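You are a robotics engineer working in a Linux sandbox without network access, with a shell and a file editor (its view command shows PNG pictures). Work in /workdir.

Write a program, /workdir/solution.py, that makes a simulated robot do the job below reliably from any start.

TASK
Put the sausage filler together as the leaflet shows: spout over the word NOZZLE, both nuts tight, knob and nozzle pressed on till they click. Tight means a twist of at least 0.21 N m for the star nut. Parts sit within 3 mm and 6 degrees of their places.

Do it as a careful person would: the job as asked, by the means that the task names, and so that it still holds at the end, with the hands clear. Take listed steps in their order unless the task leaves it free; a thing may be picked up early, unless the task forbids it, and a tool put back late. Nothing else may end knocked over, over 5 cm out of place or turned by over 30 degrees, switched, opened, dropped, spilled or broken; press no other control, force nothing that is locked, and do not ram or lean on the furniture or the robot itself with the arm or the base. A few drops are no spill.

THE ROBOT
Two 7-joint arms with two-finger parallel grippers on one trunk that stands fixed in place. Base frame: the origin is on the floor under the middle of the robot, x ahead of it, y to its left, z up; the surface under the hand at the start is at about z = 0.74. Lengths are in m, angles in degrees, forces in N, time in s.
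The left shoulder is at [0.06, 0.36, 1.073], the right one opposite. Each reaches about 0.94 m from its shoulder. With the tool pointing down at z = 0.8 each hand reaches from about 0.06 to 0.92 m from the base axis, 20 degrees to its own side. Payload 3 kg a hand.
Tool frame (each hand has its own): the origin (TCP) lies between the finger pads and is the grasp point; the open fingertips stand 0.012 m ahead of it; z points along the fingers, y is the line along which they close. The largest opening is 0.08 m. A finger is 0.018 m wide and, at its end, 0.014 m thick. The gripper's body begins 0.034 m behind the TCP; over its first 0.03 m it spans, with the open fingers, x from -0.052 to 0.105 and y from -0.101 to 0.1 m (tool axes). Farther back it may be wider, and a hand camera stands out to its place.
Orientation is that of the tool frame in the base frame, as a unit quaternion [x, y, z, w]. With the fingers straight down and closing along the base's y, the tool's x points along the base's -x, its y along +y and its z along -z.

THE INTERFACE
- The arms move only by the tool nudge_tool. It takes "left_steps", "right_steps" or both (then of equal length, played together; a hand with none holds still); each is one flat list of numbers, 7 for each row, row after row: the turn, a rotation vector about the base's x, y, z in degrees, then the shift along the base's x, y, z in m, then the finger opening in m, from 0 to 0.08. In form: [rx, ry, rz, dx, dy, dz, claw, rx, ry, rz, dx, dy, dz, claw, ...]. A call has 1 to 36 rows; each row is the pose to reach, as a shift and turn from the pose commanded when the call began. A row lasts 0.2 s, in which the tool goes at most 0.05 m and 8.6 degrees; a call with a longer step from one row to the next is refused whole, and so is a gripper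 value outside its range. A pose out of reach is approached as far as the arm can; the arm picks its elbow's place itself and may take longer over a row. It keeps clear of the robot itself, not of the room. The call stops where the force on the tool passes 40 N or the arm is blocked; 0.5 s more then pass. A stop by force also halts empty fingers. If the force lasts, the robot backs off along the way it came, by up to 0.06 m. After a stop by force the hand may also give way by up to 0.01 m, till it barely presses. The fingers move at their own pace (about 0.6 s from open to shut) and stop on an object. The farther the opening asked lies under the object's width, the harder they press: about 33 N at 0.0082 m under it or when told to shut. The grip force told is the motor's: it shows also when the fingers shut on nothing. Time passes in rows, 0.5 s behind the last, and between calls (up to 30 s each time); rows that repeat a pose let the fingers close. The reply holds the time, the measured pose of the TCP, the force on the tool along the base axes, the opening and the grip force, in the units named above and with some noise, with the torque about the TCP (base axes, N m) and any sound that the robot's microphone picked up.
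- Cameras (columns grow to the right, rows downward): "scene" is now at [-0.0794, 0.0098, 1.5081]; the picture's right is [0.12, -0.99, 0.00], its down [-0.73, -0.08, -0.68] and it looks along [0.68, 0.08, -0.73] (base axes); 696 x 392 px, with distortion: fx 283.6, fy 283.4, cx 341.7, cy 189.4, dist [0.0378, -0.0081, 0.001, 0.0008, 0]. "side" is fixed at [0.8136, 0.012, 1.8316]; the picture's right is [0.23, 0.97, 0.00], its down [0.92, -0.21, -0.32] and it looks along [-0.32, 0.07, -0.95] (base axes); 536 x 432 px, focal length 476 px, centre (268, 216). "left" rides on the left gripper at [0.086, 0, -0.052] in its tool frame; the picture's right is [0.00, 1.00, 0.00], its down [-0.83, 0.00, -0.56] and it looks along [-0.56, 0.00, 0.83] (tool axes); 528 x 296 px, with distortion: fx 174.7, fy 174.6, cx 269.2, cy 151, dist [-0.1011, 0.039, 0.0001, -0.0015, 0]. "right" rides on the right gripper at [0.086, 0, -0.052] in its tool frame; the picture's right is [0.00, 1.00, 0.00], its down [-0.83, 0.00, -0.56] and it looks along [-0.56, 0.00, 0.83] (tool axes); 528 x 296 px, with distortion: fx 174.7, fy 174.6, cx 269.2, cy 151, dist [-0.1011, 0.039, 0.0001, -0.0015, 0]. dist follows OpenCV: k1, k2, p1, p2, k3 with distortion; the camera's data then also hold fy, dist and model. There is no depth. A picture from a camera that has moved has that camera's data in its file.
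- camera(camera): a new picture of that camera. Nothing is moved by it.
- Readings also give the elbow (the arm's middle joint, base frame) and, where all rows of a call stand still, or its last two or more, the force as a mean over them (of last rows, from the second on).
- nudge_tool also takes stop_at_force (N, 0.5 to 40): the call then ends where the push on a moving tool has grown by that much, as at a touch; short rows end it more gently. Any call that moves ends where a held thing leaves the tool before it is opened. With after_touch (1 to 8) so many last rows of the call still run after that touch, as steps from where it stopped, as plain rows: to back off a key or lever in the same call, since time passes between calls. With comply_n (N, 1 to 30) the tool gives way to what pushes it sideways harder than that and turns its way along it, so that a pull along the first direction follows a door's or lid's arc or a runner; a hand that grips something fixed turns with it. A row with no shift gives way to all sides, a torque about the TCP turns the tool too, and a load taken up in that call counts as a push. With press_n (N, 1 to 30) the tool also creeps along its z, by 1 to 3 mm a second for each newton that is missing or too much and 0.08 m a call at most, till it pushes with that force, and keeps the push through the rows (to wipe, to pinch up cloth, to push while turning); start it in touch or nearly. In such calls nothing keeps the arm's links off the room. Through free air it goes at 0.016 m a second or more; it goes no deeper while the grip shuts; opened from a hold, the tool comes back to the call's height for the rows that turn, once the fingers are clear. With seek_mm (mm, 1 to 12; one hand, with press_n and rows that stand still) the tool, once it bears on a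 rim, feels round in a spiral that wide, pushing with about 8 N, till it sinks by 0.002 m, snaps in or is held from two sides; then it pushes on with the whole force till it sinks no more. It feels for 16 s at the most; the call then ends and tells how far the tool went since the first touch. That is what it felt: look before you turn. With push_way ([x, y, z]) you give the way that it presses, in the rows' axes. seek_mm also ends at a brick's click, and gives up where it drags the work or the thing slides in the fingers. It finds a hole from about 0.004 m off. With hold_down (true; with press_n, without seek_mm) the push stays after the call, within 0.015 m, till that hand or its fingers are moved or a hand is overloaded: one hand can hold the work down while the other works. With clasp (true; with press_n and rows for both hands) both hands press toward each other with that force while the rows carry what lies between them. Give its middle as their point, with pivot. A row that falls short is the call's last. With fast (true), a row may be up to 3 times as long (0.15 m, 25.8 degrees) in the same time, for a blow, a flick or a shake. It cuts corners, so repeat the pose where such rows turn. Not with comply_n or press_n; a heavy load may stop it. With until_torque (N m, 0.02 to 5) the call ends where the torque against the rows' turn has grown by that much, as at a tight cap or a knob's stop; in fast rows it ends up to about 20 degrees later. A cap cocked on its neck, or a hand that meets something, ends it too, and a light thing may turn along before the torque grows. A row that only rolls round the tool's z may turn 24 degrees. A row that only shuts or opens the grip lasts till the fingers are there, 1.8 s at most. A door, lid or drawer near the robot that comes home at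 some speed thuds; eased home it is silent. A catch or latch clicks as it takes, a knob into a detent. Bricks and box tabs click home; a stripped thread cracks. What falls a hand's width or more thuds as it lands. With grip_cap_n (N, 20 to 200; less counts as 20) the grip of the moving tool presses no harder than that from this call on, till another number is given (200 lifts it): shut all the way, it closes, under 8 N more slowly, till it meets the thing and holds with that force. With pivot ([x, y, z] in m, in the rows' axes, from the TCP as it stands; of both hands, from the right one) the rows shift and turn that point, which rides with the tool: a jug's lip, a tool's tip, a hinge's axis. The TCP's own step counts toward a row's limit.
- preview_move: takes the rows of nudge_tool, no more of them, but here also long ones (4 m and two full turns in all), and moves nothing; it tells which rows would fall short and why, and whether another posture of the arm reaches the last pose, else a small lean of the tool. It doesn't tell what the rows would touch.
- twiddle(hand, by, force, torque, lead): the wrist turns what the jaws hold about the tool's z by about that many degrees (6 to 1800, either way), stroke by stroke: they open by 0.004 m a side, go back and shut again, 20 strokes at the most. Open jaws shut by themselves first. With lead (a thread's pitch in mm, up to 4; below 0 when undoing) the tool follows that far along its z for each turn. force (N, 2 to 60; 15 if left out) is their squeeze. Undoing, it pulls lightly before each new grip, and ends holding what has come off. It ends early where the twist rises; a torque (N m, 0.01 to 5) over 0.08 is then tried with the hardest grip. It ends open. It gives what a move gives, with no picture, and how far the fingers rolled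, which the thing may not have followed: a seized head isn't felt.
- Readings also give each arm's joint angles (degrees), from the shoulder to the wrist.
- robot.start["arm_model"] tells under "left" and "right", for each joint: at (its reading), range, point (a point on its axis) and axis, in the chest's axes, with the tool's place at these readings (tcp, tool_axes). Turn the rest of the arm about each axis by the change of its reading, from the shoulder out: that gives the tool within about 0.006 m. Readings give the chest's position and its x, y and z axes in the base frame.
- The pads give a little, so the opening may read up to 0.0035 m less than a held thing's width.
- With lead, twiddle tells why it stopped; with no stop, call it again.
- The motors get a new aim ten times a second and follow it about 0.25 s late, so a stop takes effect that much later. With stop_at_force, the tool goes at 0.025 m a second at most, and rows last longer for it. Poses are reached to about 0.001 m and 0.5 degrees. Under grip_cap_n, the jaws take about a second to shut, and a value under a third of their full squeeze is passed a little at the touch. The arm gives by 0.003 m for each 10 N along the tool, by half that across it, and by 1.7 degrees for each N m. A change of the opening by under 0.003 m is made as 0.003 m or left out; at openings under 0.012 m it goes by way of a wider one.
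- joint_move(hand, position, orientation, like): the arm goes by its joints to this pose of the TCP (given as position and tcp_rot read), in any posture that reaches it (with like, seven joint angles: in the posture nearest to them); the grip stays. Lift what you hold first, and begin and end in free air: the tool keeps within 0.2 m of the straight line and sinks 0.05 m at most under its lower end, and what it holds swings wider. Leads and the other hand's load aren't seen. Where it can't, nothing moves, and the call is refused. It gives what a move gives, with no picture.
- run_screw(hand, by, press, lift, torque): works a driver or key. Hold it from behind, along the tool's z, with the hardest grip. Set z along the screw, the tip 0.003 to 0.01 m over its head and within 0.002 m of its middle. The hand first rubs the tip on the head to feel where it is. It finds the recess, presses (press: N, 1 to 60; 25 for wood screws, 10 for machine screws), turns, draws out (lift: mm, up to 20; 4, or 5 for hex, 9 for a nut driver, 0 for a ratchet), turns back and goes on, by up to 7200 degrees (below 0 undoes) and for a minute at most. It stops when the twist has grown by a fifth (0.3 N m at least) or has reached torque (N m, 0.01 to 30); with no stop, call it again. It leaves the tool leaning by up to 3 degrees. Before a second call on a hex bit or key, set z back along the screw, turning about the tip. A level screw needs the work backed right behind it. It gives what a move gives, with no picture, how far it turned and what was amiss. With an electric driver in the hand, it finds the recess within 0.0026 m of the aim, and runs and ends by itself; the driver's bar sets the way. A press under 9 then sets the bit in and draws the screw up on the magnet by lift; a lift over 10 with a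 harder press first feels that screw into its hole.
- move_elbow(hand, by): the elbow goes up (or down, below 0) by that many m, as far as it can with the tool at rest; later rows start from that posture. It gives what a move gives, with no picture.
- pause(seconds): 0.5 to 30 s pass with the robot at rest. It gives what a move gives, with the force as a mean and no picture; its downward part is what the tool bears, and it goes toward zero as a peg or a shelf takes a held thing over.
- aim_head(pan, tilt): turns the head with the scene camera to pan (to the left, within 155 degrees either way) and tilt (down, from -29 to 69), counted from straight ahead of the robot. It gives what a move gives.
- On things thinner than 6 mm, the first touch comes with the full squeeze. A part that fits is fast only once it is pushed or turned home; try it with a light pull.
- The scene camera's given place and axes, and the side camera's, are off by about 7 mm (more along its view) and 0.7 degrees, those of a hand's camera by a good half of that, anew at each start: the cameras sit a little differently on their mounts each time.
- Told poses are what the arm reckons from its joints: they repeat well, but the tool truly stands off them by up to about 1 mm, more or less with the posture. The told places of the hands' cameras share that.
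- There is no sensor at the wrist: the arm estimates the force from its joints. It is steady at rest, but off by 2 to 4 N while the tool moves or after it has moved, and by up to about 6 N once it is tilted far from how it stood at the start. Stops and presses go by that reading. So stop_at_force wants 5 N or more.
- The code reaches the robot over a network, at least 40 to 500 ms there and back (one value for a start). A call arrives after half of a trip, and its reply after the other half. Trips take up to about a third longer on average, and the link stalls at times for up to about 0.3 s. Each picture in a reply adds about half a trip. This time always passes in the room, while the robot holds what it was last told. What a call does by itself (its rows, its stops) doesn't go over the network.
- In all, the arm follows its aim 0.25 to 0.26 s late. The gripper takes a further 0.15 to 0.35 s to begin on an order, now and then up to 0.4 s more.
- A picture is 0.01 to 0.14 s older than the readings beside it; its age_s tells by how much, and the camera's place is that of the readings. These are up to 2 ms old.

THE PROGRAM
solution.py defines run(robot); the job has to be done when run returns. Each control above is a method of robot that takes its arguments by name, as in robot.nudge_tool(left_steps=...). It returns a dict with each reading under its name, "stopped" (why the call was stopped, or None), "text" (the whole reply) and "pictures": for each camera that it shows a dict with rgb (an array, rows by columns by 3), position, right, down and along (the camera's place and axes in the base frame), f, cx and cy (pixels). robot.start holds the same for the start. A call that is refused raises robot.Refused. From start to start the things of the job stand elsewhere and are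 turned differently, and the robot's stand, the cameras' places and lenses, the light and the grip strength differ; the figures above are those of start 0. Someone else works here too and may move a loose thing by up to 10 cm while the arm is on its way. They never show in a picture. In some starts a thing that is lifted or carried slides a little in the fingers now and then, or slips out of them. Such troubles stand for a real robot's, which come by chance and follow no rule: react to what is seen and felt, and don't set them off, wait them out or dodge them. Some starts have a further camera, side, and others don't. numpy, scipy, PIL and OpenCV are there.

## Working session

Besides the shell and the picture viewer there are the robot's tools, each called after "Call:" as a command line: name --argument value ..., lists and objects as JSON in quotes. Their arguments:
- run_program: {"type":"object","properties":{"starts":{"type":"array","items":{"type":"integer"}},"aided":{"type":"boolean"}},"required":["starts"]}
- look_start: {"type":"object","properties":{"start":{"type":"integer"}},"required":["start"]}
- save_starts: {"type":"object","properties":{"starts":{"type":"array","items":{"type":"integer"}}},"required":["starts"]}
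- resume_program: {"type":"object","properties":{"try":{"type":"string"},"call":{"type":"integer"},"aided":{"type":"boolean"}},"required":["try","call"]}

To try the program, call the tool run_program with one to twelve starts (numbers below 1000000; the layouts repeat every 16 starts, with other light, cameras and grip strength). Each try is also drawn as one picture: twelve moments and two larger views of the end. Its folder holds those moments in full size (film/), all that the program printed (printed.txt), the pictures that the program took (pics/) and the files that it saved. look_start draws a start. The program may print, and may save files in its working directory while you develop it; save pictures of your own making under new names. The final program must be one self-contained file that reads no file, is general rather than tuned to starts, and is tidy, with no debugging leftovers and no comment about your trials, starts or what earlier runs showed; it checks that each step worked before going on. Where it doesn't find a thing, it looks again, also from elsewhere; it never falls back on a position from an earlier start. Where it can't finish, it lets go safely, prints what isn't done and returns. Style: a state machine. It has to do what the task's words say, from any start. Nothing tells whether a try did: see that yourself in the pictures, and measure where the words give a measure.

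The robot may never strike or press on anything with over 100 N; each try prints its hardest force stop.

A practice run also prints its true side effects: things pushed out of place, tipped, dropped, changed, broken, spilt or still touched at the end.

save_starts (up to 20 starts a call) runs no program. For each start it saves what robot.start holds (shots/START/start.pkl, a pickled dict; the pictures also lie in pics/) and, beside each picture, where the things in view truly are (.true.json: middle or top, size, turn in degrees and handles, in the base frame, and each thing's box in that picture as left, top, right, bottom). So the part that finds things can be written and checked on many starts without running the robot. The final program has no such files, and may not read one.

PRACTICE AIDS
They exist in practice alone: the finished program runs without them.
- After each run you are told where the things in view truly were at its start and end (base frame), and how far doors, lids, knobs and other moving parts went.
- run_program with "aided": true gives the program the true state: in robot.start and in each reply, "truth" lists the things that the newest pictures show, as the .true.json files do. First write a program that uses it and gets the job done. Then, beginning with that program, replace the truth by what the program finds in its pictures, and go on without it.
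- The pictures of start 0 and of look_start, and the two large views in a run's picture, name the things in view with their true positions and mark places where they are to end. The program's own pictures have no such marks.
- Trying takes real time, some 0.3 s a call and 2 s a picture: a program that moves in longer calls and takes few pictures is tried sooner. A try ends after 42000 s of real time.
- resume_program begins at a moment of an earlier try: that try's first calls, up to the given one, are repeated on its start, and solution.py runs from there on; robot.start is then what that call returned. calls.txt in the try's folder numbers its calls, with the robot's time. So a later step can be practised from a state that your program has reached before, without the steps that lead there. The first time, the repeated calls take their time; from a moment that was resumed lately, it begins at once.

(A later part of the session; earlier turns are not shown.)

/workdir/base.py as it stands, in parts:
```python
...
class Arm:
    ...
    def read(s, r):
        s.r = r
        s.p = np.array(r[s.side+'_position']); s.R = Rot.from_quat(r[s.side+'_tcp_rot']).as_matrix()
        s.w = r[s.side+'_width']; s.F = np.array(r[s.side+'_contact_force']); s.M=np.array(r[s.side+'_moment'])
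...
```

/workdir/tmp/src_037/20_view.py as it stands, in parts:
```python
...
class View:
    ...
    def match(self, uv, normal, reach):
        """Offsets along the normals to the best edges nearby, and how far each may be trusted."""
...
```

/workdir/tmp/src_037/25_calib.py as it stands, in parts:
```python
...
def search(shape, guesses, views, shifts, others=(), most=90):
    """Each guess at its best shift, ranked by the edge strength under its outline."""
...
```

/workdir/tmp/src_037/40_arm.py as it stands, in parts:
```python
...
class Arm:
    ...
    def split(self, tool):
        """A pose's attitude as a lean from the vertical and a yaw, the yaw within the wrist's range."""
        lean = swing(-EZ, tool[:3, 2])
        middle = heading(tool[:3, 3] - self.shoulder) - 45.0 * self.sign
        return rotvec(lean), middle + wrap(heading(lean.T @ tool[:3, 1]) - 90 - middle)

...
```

```bash
cd /workdir && cat lg.sh && cat devlog.py && grep -n "" runs/037_start54/log.txt | sed -n '1,400p' | grep -n -i -E "==|thud|slip|left the" | head -60
```

```text
#!/bin/bash
# lg.sh run from to [all] : compact log between call numbers
f=$(ls -d /workdir/runs/$1*/log.txt | head -1)
awk -v a=$2 -v b=$3 '/^#/{n=substr($1,2)+0} n>=a && n<=b' $f | if [ "$4" = all ]; then cat; else grep -Ev '^#[0-9]+ t[0-9]+ nud . +(stop_at_force=10 )?p\[[^]]*\] F\[[^]]*\] w[0-9.]+ $' | sed -E 's/^#([0-9]+) camera [a-z]+ (\[[0-9]+\])/\2/' | tr '\n' '~' | sed -E 's/(\[[0-9]+\])~ +/\1 /g' | tr '~' '\n'; fi | sed -E 's/ +/ /g; s/\[ /[/g; s/ \]/]/g; s/ax\[-?0\. -?0\. 1\.\] //; s/stop_at_force/sf/; s/stopped in row [0-9]+ \([a-z]+ hand\): //; s/\(the readings are from after the stop\)//' | cut -c1-190

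# ---- development logging
import pickle, traceback, time as _time, sys as _sys
np.set_printoptions(precision=4, suppress=True, linewidth=170)
T0=_time.time(); LOG=[]; LOGF=open('log.txt','w'); JOB=[None]; JF=open('joints.txt','w',buffering=1)
def note(*a):
    print(*a,file=LOGF); LOGF.flush()
def mm(v): return np.round(np.asarray(v)*1e3,1)
def show(p): return 'None' if p is None else f"{mm(p[:3,3])} ax{np.round(p[:3,2],3)} yaw{heading(p[:3,0]):.1f}"
_call=Rig.call
def _logged(self,tool,**kw):
    r=_call(self,tool,**kw)
    self.n=getattr(self,'n',0)+1
    if r.get('truth'): self.truth=r['truth']
    side='left' if ('left_steps' in kw or kw.get('hand')=='left' or kw.get('camera')=='left') else 'right'
    if tool=='camera':
        c=kw['camera']; arm=getattr(self,c,None); j=JOB[0]
        things=[(t.kind,None if t.pose is None else t.pose.copy(),w) for w,g in (('fix',j.scene.fixtures),('fit',j.scene.fitted),('loose',j.scene.loose)) for t in g] if j and j.scene else []
        if LOG: LOG[-1].setdefault('after',things)
        LOG.append(dict(n=self.n,side=c,pic=r['pictures'][c],tool=arm and arm.pose,opening=arm and arm.opening,mount=arm and arm.mount,grey=arm and arm.grey,truth=r.get('truth'),things=things,held=j and j.load and (j.load.part.kind,j.load.held.copy())))
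        note(f'#{self.n} camera {c} [{len(LOG)-1}]')
    elif tool=='preview_move':
        if 'every row' not in r['text']: note(f"#{self.n} preview {r['text'][:260]}")
    else:
        std=('time','left_','right_','chest','head pan','left joints','right joints','truth')
        extra=' | '.join(l for l in r['text'].split('\n') if not l.startswith(std+('stops so far',))).replace('; the commanded pose now lies on the row\'s line, as far along as the tool got','').replace('the force on the tool changed by as much as was asked','TOUCH')
        o=' '.join(f'{k}={round(v,2) if isinstance(v,float) else v}' for k,v in kw.items() if not k.endswith('steps') and k not in('hand','push_way'))
        note(f"#{self.n} t{r.get('time'):.0f} {tool[:3]} {side[0]} {o or ''} p{mm(r.get(side+'_position'))} F{r.get(side+'_contact_force')} w{r.get(side+'_width')} {'Mz'+str(r.get(side+'_moment')[2])+' G'+str(r.get(side+'_finger_force')) if JOB[0].done in (6,7) else ''} {extra[:300]}")
        print(self.n,side[0],np.round(r.get(side+'_position'),3),np.round(r.get(side+'_joint angles')).astype(int),np.round(r.get(side+'_elbow'),2),file=JF)
    return r
Rig.call=_logged
NAMES={'head':'outlet head','ring':'sealing ring','barrel':'filler barrel','plunger':'plunger','bar':'cross bar','bush':'guide bush','nut':'star nut','knob':'plunger knob','nozzle':'filling nozzle','stand':'filler stand'}
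def terr(j,t):
    T=[x for x in getattr(j.rig,'truth',[]) if x['name']==NAMES.get(t.kind)]
    if not T or t.pose is None: return ''
    x=min(T,key=lambda x:np.linalg.norm(np.array(x['centre'])-t.middle)); return f"err{np.round((t.middle-x['centre'])*1e3)} tilt{t.tilt:.0f}/{x['tilt']}"+(f" tyaw{x['yaw']+90}" if t.kind in('head','stand') else '')
def _wrap(cls,name,after):
    f=getattr(cls,name)
    def g(self,*a,**k):
        r=f(self,*a,**k); after(self,r,*a); return r
    setattr(cls,name,g)
def _state(name):
    f=getattr(Job,name)
    def g(self):
        if name not in ('plan',): note(f'== {name.upper()} step{self.done} {self.part.kind if self.part else ""}'+(f' {self.choice.arm.side} direct={self.choice.direct} cost{self.choice.cost:.1f} room{self.choice.room*1e3:.0f} lean{angle((self.part.pose@self.choice.grasp.pose)[:3,2],-EZ):.0f} w{self.choice.grasp.width*1e3:.0f}' if name=='pick' else ''))
        if name=='plan':
            SNAP[self.rig.n]=snap(self)
            note(f'== PLAN step{self.done} after call {self.rig.n}'); print('wall',self.done,round(_time.time()-T0),'cpu',round(_time.process_time()),file=JF)
        try: return f(self)
        except (Setback,self.rig.robot.Refused) as e: note('!! SETBACK',e); raise
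        except Exception: note(traceback.format_exc()); raise
    setattr(Job,name,g)
SNAP={}
def snap(j):
    s=j.scene; return dict(done=j.done,board=s.board,arms=[(a.mount,a.grey,a.offset,a.claw) for a in j.arms],things=[(t.kind,None if t.pose is None else t.pose.copy(),w,t.sure) for w,g in (('fix',s.fixtures),('fit',s.fitted),('loose',s.loose)) for t in g])
for _s in State:
    if _s is not State.END: _state(_s.name.lower())
SCORES=[]
def _spy(name):
    f=globals()[name]
    def g(*a,**k):
        r=f(*a,**k); SCORES.append((name[0],r)); return r
    globals()[name]=g
_spy('merit'); _spy('agreement')
def last(c): return next((round(float(v),2) for n,v in SCORES[::-1] if n==c),None)
_wrap(Worker,'follow',lambda j,r,p,v,l,w: note('  follow',p.kind,[round(float(v),2) for n,v in SCORES[-2:]],show(p.pose),terr(j,p)))
_wrap(Worker,'look_closely',lambda j,r,p: note('  closely',p.kind,r>SEEN,round(r,2),show(p.pose),terr(j,p)))
_wrap(Worker,'see_load',lambda j,r,v: note(f'  load {r:.2f}',show(j.load.held),terr(j,j.load.part)))
_wrap(Worker,'track_stand',lambda j,r,v,*a: note('  stand',r,[round(float(v),2) for n,v in SCORES[-2:]],show(j.scene.stand.pose),terr(j,j.scene.stand)))
_wrap(Worker,'notice_changes',lambda j,r,v,p: [note('  doubt',t.kind,terr(j,t)) for t in j.scene.loose if not t.sure])
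_wrap(Worker,'take_stock',lambda j,r,*a: [note('  stock',t.kind,t.sure,show(t.pose)) for t in r.fitted+r.fixtures+r.loose])
_wrap(Job,'see_seat',lambda j,r,v: note('  base',show(j.scene.base(j.step).pose)))
_wrap(Job,'way_left',lambda j,r,p: j.step.kind=='nut' and not j.load or note(f'  left {r*1e3:.1f}',mm((inverse(j.scene.seat(j.step))@p)[:2,3])))
_wrap(Job,'check',lambda j,r: note('  check',r.name,terr(j,j.part)))
_wrap(Job,'locate',lambda j,r,s,p,v: note(f'  locate {p.kind} {r[1]:.2f} off',show(inverse(j.scene.seat(s))@r[0]),len(v)))
_wrap(Job,'see_nut',lambda j,r,a,n: note(f'  nut gap {r[0]*1e3:.1f} spin {r[1]%72:.0f}'))
RESUME=None
def run(robot):
    if RESUME:
        robot.start['pictures']={s:robot.camera(camera=s)['pictures'][s] for s in ('left','right')}
    j=JOB[0]=Job(robot); j.rig.n=0
    if RESUME:
        R=min(RESUME,key=lambda R:abs(R['time']-robot.start['time']))
        if R.get('stop'):
            _plan=j.plan
            j.plan=lambda: State.END if j.done>=R['stop'] else _plan()
        g={w:[] for w in('fix','fit','loose')}
        for k,p,w,s in R['things']: t=Thing(k,None if p is None else np.array(p)); t.sure=s; t.tumbled=not s; g[w].append(t)
        sc=Scene(np.array(R['board']),g['fix'][0].pose,g['fit'][0].pose); sc.fixtures,sc.fitted,sc.loose,sc.stand=g['fix'],g['fit'],g['loose'],g['fit'][0]
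        for a,(m,gr,o,c) in zip(j.arms,R['arms']): a.mount,a.grey,a.offset,a.claw=np.array(m),np.array(gr),np.array(o),c
        j.done=R['done']
        def sv(): j.scene=sc; return State.PLAN
        j.survey=sv
    try: j.run()
    except Exception: note(traceback.format_exc()); print(traceback.format_exc()[-600:])
    finally: pickle.dump(LOG,open('log.pkl','wb')); pickle.dump(SNAP,open('snap.pkl','wb'))
1:1:== SURVEY step0 
46:46:== PLAN step0 after call 29
47:47:== SEARCH step0 barrel
57:57:== PLAN step0 after call 41
58:58:== SEARCH step0 bar
68:68:== PLAN step0 after call 53
69:69:== SEARCH step0 nut
78:78:== PLAN step0 after call 63
79:79:== SEARCH step0 nozzle
88:88:== PLAN step0 after call 73
89:89:== PICK step0 head left direct=True cost5.5 room50 lean0 w5
107:107:== AIM step0 head
130:130:== INSERT step0 head
149:149:== CHECK step0 head
158:158:== PINCH step0 head
168:168:== PLAN step1 after call 128
169:169:== PICK step1 ring left direct=True cost7.7 room50 lean0 w7
187:187:== AIM step1 ring
211:211:== INSERT step1 ring
220:220:== CHECK step1 ring
231:231:== PLAN step2 after call 169
232:232:== PICK step2 barrel left direct=False cost10.0 room50 lean31 w60
249:249:== SET_DOWN step2 barrel
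263:263:== PLAN step2 after call 195
264:264:== SEARCH step2 barrel
274:274:== PLAN step2 after call 206
275:275:== PICK step2 barrel left direct=True cost3.9 room50 lean0 w60
291:291:== AIM step2 barrel
315:315:== INSERT step2 barrel
329:329:== CHECK step2 barrel
338:338:== PLAN step3 after call 245
339:339:== PICK step3 plunger left direct=True cost3.5 room50 lean0 w10
356:356:== AIM step3 plunger
357:357:#260 t442 nud l  p[ 523.6  131.1 1087.8] F[-0.8, 0.6, -0.9] w0.0  heard: thud | stopped in row 14 (left hand): the held thing left the tool; the commanded pose is now the measured one
358:358:!! SETBACK the plunger slipped out of the fingers
359:359:== RECOVER step3 plunger
360:360:== PLAN step3 after call 260
361:361:== SEARCH step3 plunger
362:362:#262 t445 nud l  p[ 484.3  199.3 1000.8] F[0.4, -0.7, 0.5] w0.0798  heard: thud
```

```bash
cd /workdir && ls runs/037_start54 runs/037_start54/film | head -50; cat runs/037_start54/printed.txt | head -20; awk 'length > 125 {c[FILENAME]++} END {for (f in c) print f, c[f]}' src/*.py; awk 'length > 130' src/*.py | wc -l; awk 'length > 120' src/*.py | wc -l; python3 -m pyflakes --version; python3 -m black --version; python3 -m pycodestyle --version
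```

```text
runs/037_start54:
calls.txt
film
film.png
joints.txt
log.pkl
log.txt
pics
printed.txt
snap.pkl
solution.py

runs/037_start54/film:
00_0s.png
01_33s.png
02_91s.png
03_115s.png
04_191s.png
05_282s.png
06_395s.png
07_550s.png
08_756s.png
09_892s.png
10_1049s.png
11_1229s.png
aim: the plunger slipped out of the fingers
Not done: plunger, cross bar, guide bush, right star nut, left star nut, knob, nozzle.
src/25_calib.py 1
src/60_job.py 13
src/15_parts.py 1
src/30_scene.py 1
src/50_worker.py 5
src/45_plan.py 15
src/40_arm.py 5
src/35_find.py 5
20
83
python3.13: No module named pyflakes
python3.13: No module named black
python3.13: No module named pycodestyle
```

```bash
cd /workdir && sed -n '338,380p' runs/037_start54/log.txt | cut -c1-220; grep -n "^25[5-9] \|^26[0-2] " runs/037_start54/joints.txt
```

```text
== PLAN step3 after call 245
== PICK step3 plunger left direct=True cost3.5 room50 lean0 w10
#247 t425 nud l  p[ 475.8  211.8 1012.8] F[0.2, 0.3, -0.6] w0.029  
#248 camera left [67]
  follow plunger [0.6, 0.6] [476.6 211.  752.5] ax[-0.  0.  1.] yaw-0.8 
#249 t427 nud l  p[475.4 211.8 972.7] F[-0.2, 1.0, 2.4] w0.029  
#250 camera left [68]
  follow plunger [0.61, 0.61] [476.7 211.2 752.5] ax[-0.  0.  1.] yaw0.1 
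#251 t428 nud l  p[476.1 210.6 937.5] F[0.0, 1.3, 0.9] w0.029  
#252 camera left [69]
  follow plunger [0.6, 0.61] [476.9 211.  752.5] ax[0. 0. 1.] yaw-1.6 
#253 t430 nud l stop_at_force=10 p[477.  211.8 937.6] F[-0.7, 1.3, 0.5] w0.029  
#254 t431 nud l stop_at_force=10 p[476.1 211.6 937.8] F[0.0, 1.1, 0.8] w0.029  
#255 t434 nud l stop_at_force=7.0 p[475.9 211.7 911.9] F[-0.4, 1.3, 1.6] w0.029  
#256 t435 nud l  p[475.9 211.7 911.9] F[-0.5, 1.3, 1.7] w0.01  
#257 t438 nud l stop_at_force=11 p[475.8 211.6 936.8] F[-1.0, 1.3, -1.1] w0.01  
#258 camera left [70]
  load 0.65 [ -0.    0.3 159.2] ax[-0.005 -0.001 -1.   ] yaw135.0 
== AIM step3 plunger
#260 t442 nud l  p[ 523.6  131.1 1087.8] F[-0.8, 0.6, -0.9] w0.0  heard: thud | stopped in row 14 (left hand): the held thing left the tool; the commanded pose is now the measured one
!! SETBACK the plunger slipped out of the fingers
== RECOVER step3 plunger
== PLAN step3 after call 260
== SEARCH step3 plunger
#262 t445 nud l  p[ 484.3  199.3 1000.8] F[0.4, -0.7, 0.5] w0.0798  heard: thud
#263 camera left [71]
#265 t447 nud l  p[ 537.   108.6 1013.9] F[-2.7, 1.2, -0.8] w0.0798  
#266 camera left [72]
#268 t451 nud l  p[ 445.6  130.1 1000.7] F[1.3, 1.0, -0.2] w0.0798  
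#269 camera left [73]
#271 t456 nud l  p[ 565.1  199.5 1001.2] F[-1.6, 0.3, 0.1] w0.0798  
#272 camera left [74]
  closely plunger False 0.14 [525.2 129.6 752.2] ax[-0.002  0.005  1.   ] yaw-0.3 
#274 t468 nud l  p[ 585.8  471.1 1046.6] F[-1.1, 0.5, 0.2] w0.0798  
#275 camera left [75]
#277 t472 nud l  p[ 637.9  463.9 1043.8] F[-1.2, 1.1, -0.3] w0.0798  
#278 camera left [76]
#280 t477 nud l  p[ 551.3  447.4 1044.2] F[0.7, 1.3, 0.3] w0.0798  
#281 camera left [77]
#283 t480 nud l  p[ 653.   224.1 1046.3] F[0.2, 0.2, -0.5] w0.0798  
#284 camera left [78]
#286 t483 nud l  p[ 530.8  211.3 1027. ] F[1.0, 0.7, -0.5] w0.0798  
#287 camera left [79]
160:255 l [0.476 0.212 0.912] [-20  -3  40 148   3  34 -29] [0.12 0.33 1.39]
161:256 l [0.476 0.212 0.912] [-20  -3  40 148   3  34 -29] [0.12 0.33 1.39]
162:257 l [0.476 0.212 0.937] [-19  -7  40 147   7  38 -32] [0.1  0.32 1.39]
163:260 l [0.524 0.131 1.088] [-16  -8  40 123   6  63 -24] [0.09 0.31 1.39]
165:262 l [0.484 0.199 1.001] [-15 -11  36 139   4  54 -42] [0.08 0.31 1.4 ]
```

View /workdir/runs/037_start54/film.png

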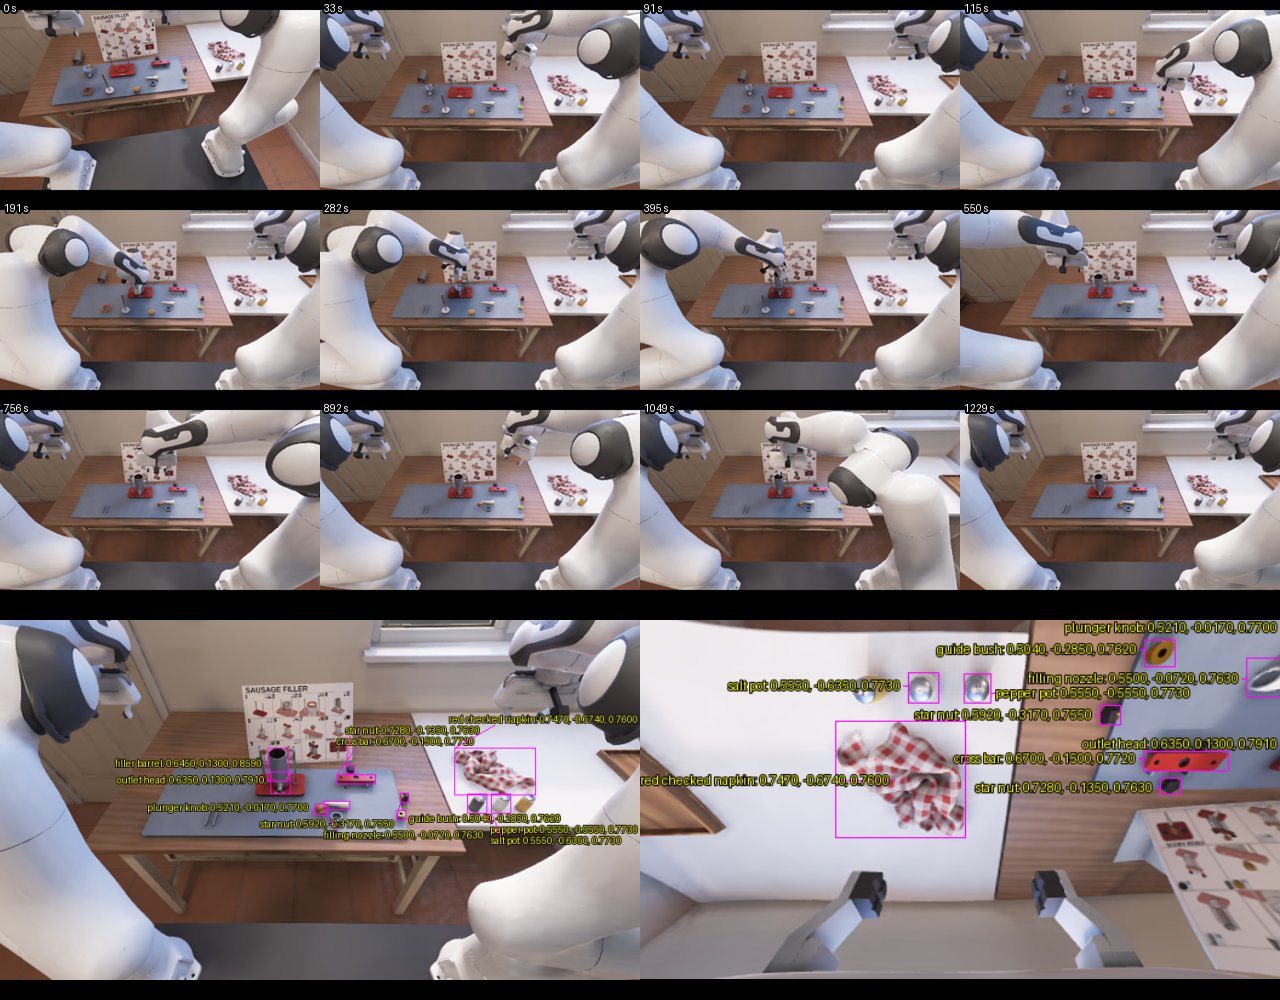

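```bash
cd /workdir && awk '/== SCREW step7/,/== PLAN step8/' runs/037_start53/log.txt | grep -v "stand\|camera" | cut -c1-170 | head -90
```

```text
== SCREW step7 nut
#480 t1009 nud r  p[544.6 -14.5 992.7] F[-0.2, 0.9, 1.3] w0.0471 Mz-0.01 G0.0 
  nut gap 7.0 spin 7
#482 t1011 nud r stop_at_force=10 p[545.2 -13.7 973.7] F[-0.7, 1.2, 1.7] w0.0471 Mz-0.01 G0.1 
#483 t1012 nud r stop_at_force=10 p[545.3 -14.8 973.9] F[-0.7, 1.0, 0.9] w0.0471 Mz-0.08 G0.1 
#484 t1014 nud r stop_at_force=10 p[545.6 -14.7 954. ] F[0.5, -0.2, 0.9] w0.0471 Mz-0.01 G0.1 
#485 t1015 nud r stop_at_force=10 p[545.3 -14.9 954. ] F[0.1, 1.2, 1.5] w0.0471 Mz-0.01 G0.0 
  nut gap 6.4 spin 8
#487 t1017 nud r  p[545.  -13.7 953.2] F[0.0, 2.3, 1.9] w0.0471 Mz0.08 G0.1 
#488 t1063 twi r by=720.0 lead=1.25 p[544.5 -13.6 950.4] F[0.2, 0.9, 0.0] w0.0481 Mz-0.07 G0.0 fingers rolled: 720.0 | strokes: 5
  nut gap 2.5 spin 7
#490 t1069 nud r  p[546.1 -13.9 950.1] F[0.3, 1.9, 0.8] w0.0481 Mz-0.17 G0.0 
#491 t1071 nud r  p[544.4 -14.8 950.2] F[0.7, 1.7, 0.3] w0.0481 Mz-0.06 G0.0 
#492 t1117 twi r by=720.0 lead=1.25 p[544.5 -13.9 947.5] F[-0.6, 2.4, 0.7] w0.0478 Mz-0.08 G0.1 fingers rolled: 720.0 | strokes: 5
  nut gap 0.5 spin 8
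#494 t1123 nud r  p[544.4 -14.2 947.5] F[0.4, 2.7, 1.8] w0.0478 Mz-0.01 G0.0 
#495 t1125 nud r  p[545.1 -14.3 948.1] F[0.8, 0.4, 1.4] w0.0478 Mz-0.07 G0.0 
#496 t1134 twi r by=129.6 lead=1.25 p[543.3 -13.8 947.7] F[2.3, 0.3, 0.5] w0.048 Mz-0.02 G0.1 fingers rolled: 130.0 | strokes: 2
  nut gap 0.6 spin 24
#498 t1136 nud r  p[543.6 -14.3 988. ] F[0.8, 1.7, -0.6] w0.048 Mz-0.02 G0.1 
#500 t1142 nud r  p[ 543.4 -125.1  988.4] F[0.8, 1.0, 0.5] w0.048 Mz-0.06 G0.0 
#501 t1144 nud r  p[ 544.5 -126.4  987.1] F[-0.2, 1.0, 0.3] w0.048 Mz-0.04 G0.1 
  nut gap 0.1 spin 1
#503 t1146 nud r stop_at_force=10 p[ 543.7 -125.2  967.2] F[1.2, 2.6, 1.1] w0.048 Mz0.12 G0.0 
#504 t1147 nud r stop_at_force=10 p[ 543.1 -124.5  966.7] F[0.2, 1.6, 0.5] w0.048 Mz-0.03 G0.0 
#505 t1149 nud r stop_at_force=10 p[ 542.9 -125.5  946.6] F[-0.1, 1.2, 0.2] w0.048 Mz-0.01 G0.0 
#506 t1150 nud r stop_at_force=10 p[ 543.8 -124.4  946.7] F[1.4, 1.3, 0.8] w0.048 Mz-0.05 G0.1 
  nut gap 0.0 spin 1
#508 t1152 nud r  p[ 544.1 -125.5  946.5] F[0.1, 0.8, 0.1] w0.048 Mz0.06 G0.0 
#509 t1154 nud r  p[ 544.3 -125.2  946.6] F[0.8, -0.1, 0.9] w0.0311 Mz-0.01 G35.1 
#510 t1159 nud r until_torque=0.7 p[ 545.1 -125.3  946.4] F[4.1, 2.7, 1.6] w0.0311 Mz-0.08 G34.6 
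#511 t1161 nud r  p[ 544.2 -125.1  946.5] F[1.9, 2.4, 1.1] w0.0471 Mz-0.05 G0.0 
  nut gap 0.2 spin 40
#513 t1166 nud r  p[ 544.4 -126.1  947.5] F[0.2, 1.7, 0.2] w0.0471 Mz0.02 G0.0 
#514 t1167 nud r  p[ 545.6 -125.9  946.5] F[1.1, 1.1, -0.4] w0.0471 Mz0.0 G0.1 
#515 t1168 nud r  p[ 545.3 -125.9  947.3] F[0.6, 2.0, 2.7] w0.0311 Mz0.03 G35.1 
#516 t1173 nud r until_torque=0.7 p[ 544.  -126.2  947. ] F[-2.6, 0.5, 3.7] w0.0311 Mz0.05 G35.1 
#517 t1176 nud r  p[ 544.  -126.2  947. ] F[0.6, 1.3, 0.6] w0.0471 Mz0.01 G0.1 
  nut gap -0.2 spin 2
#519 t1178 nud r  p[ 545.3 -126.1  986.3] F[2.1, 1.8, 0.0] w0.0471 Mz-0.06 G0.1 
#521 t1183 nud r  p[ 543.6  -14.2 1003.9] F[1.4, 2.1, 0.6] w0.0471 Mz0.02 G0.0 
#522 t1184 nud r  p[542.8 -14.4 988. ] F[-0.6, 1.7, 1.5] w0.0471 Mz-0.02 G0.1 
  nut gap 1.0 spin 24
#524 t1187 nud r stop_at_force=10 p[544.3 -14.1 967.1] F[-0.4, 1.5, 1.5] w0.0471 Mz0.03 G0.1 
#525 t1188 nud r stop_at_force=10 p[544.4 -12.9 967.4] F[-1.8, 0.6, 1.2] w0.0471 Mz-0.04 G0.1 
#526 t1190 nud r stop_at_force=10 p[543.4 -13.9 947.6] F[0.6, 2.0, 0.5] w0.0471 Mz-0.02 G0.1 
#527 t1191 nud r stop_at_force=10 p[543.5 -13.9 947.7] F[0.7, 1.9, 0.4] w0.0471 Mz-0.02 G0.1 
  nut gap 1.2 spin 25
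#529 t1193 nud r  p[544.9 -13.1 947.8] F[0.6, 1.1, -0.1] w0.0471 Mz-0.03 G0.0 
#530 t1194 nud r  p[544.  -14.4 947.9] F[1.3, 1.7, 0.0] w0.0471 Mz-0.09 G0.1 
#531 t1196 nud r  p[544.2 -13.5 948.2] F[0.9, 4.0, 0.5] w0.0303 Mz-0.1 G35.2 
#532 t1201 nud r until_torque=0.7 p[543.3 -13.7 947.6] F[-3.1, -0.6, 3.8] w0.0304 Mz-0.04 G35.3 
#533 t1203 nud r  p[543.3 -13.7 947.5] F[-0.3, 0.9, 0.9] w0.0475 Mz-0.07 G0.1 
  nut gap 0.2 spin 58
#535 t1208 nud r  p[544.2 -14.7 946.2] F[1.5, 1.8, 1.1] w0.0475 Mz0.06 G0.1 
#536 t1209 nud r  p[543.5 -13.7 947.4] F[0.3, 0.9, 0.4] w0.0475 Mz-0.17 G0.2 
#537 t1210 nud r  p[543.6 -13.3 947.4] F[3.1, 1.4, 0.2] w0.0302 Mz-0.21 G34.3 
#538 t1215 nud r until_torque=0.7 p[543.7 -13.6 947. ] F[4.4, 4.5, 0.5] w0.03 Mz0.03 G34.8 
#539 t1218 nud r  p[543.7 -13.6 947. ] F[0.5, 1.1, 0.7] w0.0471 Mz0.0 G0.0 
  nut gap -0.4 spin 22
#541 t1220 nud r  p[542.1 -13.9 987. ] F[2.8, 0.3, 0.2] w0.0471 Mz-0.08 G0.0 
#543 t1225 nud r  p[ 543.2 -126.1 1002.9] F[0.5, 2.9, -0.7] w0.0471 Mz-0.04 G0.0 
#544 t1226 nud r  p[ 543.3 -126.2  987.3] F[1.4, 1.9, 0.9] w0.0471 Mz-0.01 G0.0 
  nut gap -0.1 spin 1
#546 t1229 nud r stop_at_force=10 p[ 544.3 -125.2  966.5] F[0.2, 1.8, 1.9] w0.0471 Mz0.09 G0.1 
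#547 t1230 nud r stop_at_force=10 p[ 544.2 -125.   966.4] F[0.8, 2.1, 1.4] w0.0471 Mz0.12 G0.0 
#548 t1232 nud r stop_at_force=10 p[ 543.4 -124.2  946.5] F[0.4, 0.5, 0.6] w0.0471 Mz-0.13 G0.1 
#549 t1233 nud r stop_at_force=10 p[ 543.2 -125.   946.8] F[1.0, 0.7, 0.0] w0.0471 Mz-0.18 G0.0 
  nut gap -2.4 spin 1
#551 t1235 nud r  p[ 542.7 -123.9  944.4] F[2.3, 1.4, 2.0] w0.0471 Mz-0.14 G0.1 
#552 t1236 nud r  p[ 542.6 -124.1  944.4] F[2.9, 1.0, 1.8] w0.0312 Mz-0.1 G35.2 
#553 t1242 nud r until_torque=0.7 p[ 543.9 -124.9  944.4] F[0.8, 0.8, -0.3] w0.0302 Mz-0.31 G35.3 stopped in row 16 (right hand): the torque grew by the amount asked; the
#554 t1244 nud r  p[ 543.9 -124.8  944.4] F[0.2, 0.3, -0.5] w0.0471 Mz-0.06 G0.0 
  nut gap -0.8 spin 14
#556 t1246 nud r  p[ 543.7 -124.8  984.4] F[0.3, 2.8, 0.5] w0.0471 Mz-0.13 G0.0 
#558 t1250 nud r  p[ 543.3  -13.7 1002.9] F[0.9, 0.8, 0.2] w0.0471 Mz-0.16 G0.0 
#559 t1252 nud r  p[542.8 -14.1 986.4] F[-0.2, 1.9, 0.5] w0.0471 Mz0.04 G0.1 
  nut gap 0.0 spin 19
#561 t1254 nud r stop_at_force=10 p[542.2 -13.8 967.2] F[3.7, 0.8, 1.5] w0.0471 Mz-0.11 G0.0 
#562 t1255 nud r stop_at_force=10 p[543.4 -13.7 966.1] F[2.0, 2.2, 1.4] w0.0471 Mz-0.02 G0.1 
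#563 t1257 nud r stop_at_force=10 p[543.  -13.7 946.6] F[0.2, 2.3, 1.2] w0.0471 Mz0.09 G0.1 
  nut gap 0.0 spin 20
#565 t1259 nud r  p[544.1 -13.6 947. ] F[-0.1, 1.9, 1.1] w0.0471 Mz0.08 G0.0 
#566 t1260 nud r  p[543.9 -14.8 945.8] F[0.3, 0.4, 0.3] w0.0471 Mz0.05 G0.0 
#567 t1262 nud r  p[543.6 -14.2 946.2] F[-0.2, 1.5, 2.8] w0.03 Mz0.03 G35.1 
#568 t1266 nud r until_torque=0.7 p[543.2 -14.5 946.1] F[2.3, 0.2, 2.1] w0.03 Mz-0.35 G34.6 stopped in row 9 (right hand): the torque grew by the amount asked; the comman
#569 t1267 nud r  p[543.2 -14.5 946.2] F[1.4, -0.1, 2.4] w0.0471 Mz-0.05 G0.1 
  nut gap 0.6 spin 49
#571 t1269 nud r  p[543.3 -14.4 986.2] F[0.3, 1.5, -0.1] w0.0471 Mz0.0 G0.1 
== PLAN step8 after call 571
```

```bash
cd /workdir && cat > t54.py <<'E'
import sys,glob,re
for run in sys.argv[1:]:
  for d in sorted(glob.glob(f'runs/{run}_start*')):
    L=open(d+'/log.txt').read().split('\n')
    out=[];spin=None
    for i,l in enumerate(L):
        m=re.match(r'\s+nut gap (\S+) spin (\S+)',l)
        if m:
            s=float(m[2])
            if out and out[-1][-1] is None: out[-1][-1]=round((s-spin+36)%72-36)
            spin=s
        if 'until_torque' in l and l.startswith('#'):
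            mz=float(re.search(r'Mz(\S+)',l)[1]); y=float(re.search(r'p\[\s*(\S+)\s+(\S+)',l)[2])
            st=re.search(r'stopped in row (\d+)',l)
            out.append([round(y),mz,st and int(st[1]),None])
    if not out: continue
    ys=sorted(o[0] for o in out); mid=(ys[0]+ys[-1])/2
    print(d[5:],' '.join(f"{'RL'[o[0]>mid]}{'' if o[2] is None else '!%d'%o[2]}({o[1]:.2f},{o[3]})" for o in out[-6:]), len(out))
E
python3 t54.py 037 032; grep -h "until_torque" runs/037_start5[23]/log.txt | grep stopped | cut -c100-330 | head -4
```

```text
037_start52 L(0.16,34) R!14(-0.28,15) L(0.33,25) L(0.35,-1) R!9(0.12,-2) L!4(-0.10,0) 9
037_start53 R(-0.08,-33) R(0.05,34) L(-0.04,33) L(0.03,-36) R!16(-0.31,13) L!9(-0.35,29) 6
037_start55 R(-0.05,32) R(0.10,-33) L(0.22,-36) L(-0.05,-35) R!19(0.03,12) L!7(-0.43,-31) 6
037_start56 R(0.02,32) R(0.09,-34) L(0.07,35) L(0.15,-32) R!11(-0.05,15) L!13(-0.41,32) 6
037_start57 R(0.34,16) R(0.46,-1) L(0.45,-35) L(0.53,-4) R(0.39,0) L(0.35,0) 10
037_start58 R(-0.20,35) R(-0.21,-36) L(-0.03,-35) L(-0.04,33) R(0.06,10) L!9(-0.24,-22) 6
037_start59 L(0.10,-36) R!12(-0.11,14) L(0.46,25) L(0.42,-2) R(0.41,-4) L(0.53,-2) 9
037_start60 R(-0.08,17) R!3(-0.64,-7) L(0.23,-35) L!16(-0.21,-2) R(0.23,-2) L(-0.14,2) 10
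037_start61 R(0.20,12) R!20(0.14,0) L(0.12,30) L(0.19,-2) R(0.33,-1) L(-0.15,0) 10
037_start62 R(0.39,-36) R(0.09,-5) L(0.24,-26) L(0.10,-7) R(-0.02,0) L!4(-0.10,-6) 10
037_start63 R(-0.02,35) R(-0.19,30) L(-0.05,-34) L(-0.07,33) R!13(-0.41,10) L!11(-0.47,-27) 6
032_start40 R(0.35,12) R(0.30,0) L(0.35,-33) L(0.37,0) R!14(-0.07,-1) L(0.13,-1) 10
032_start41 R(0.09,11) R(0.48,3) L(0.20,-34) L(0.32,-1) R!7(0.00,1) L(0.18,1) 10
032_start42 R(-0.02,-36) R(-0.06,35) L(0.14,-35) L(-0.01,34) R!18(-0.21,3) L!12(-0.23,-35) 6
032_start43 R(0.16,-15) R(0.25,-2) L(0.55,28) L!15(0.11,0) R(0.25,-2) L(0.59,-1) 10
032_start44 L(0.08,-33) L(0.10,-36) R(0.09,12) R(0.27,0) L!12(-0.34,33) R!18(0.07,-1) 8
032_start45 L(0.04,-36) R!12(-0.38,15) L(0.01,24) L!4(0.17,0) R(0.45,-6) L(0.09,0) 9
032_start46 L(0.06,-36) L(0.02,-36) R(0.17,13) R(0.37,-2) L!10(-0.42,-33) R(0.25,1) 8
032_start47 R(-0.08,35) R(0.14,-36) L(-0.02,-34) L(-0.01,34) R!14(-0.13,5) L!10(-0.17,35) 6
032_start48 R(0.04,34) R(-0.09,35) L(-0.14,-35) L(-0.03,34) R!15(-0.03,-3) L!11(-0.34,-28) 6
032_start49 L(0.03,35) R(0.31,7) L(0.20,-36) L(-0.02,-5) R!7(-0.12,0) L(0.02,0) 9
ed in row 14 (left hand): the torque grew by the amount asked; the commanded pose is now the measured one
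ped in row 9 (left hand): the torque grew by the amount asked; the commanded pose is now the measured one
in row 4 (left hand): the torque grew by the amount asked; the commanded pose is now the measured one
topped in row 16 (right hand): the torque grew by the amount asked; the commanded pose is now the measured one
```

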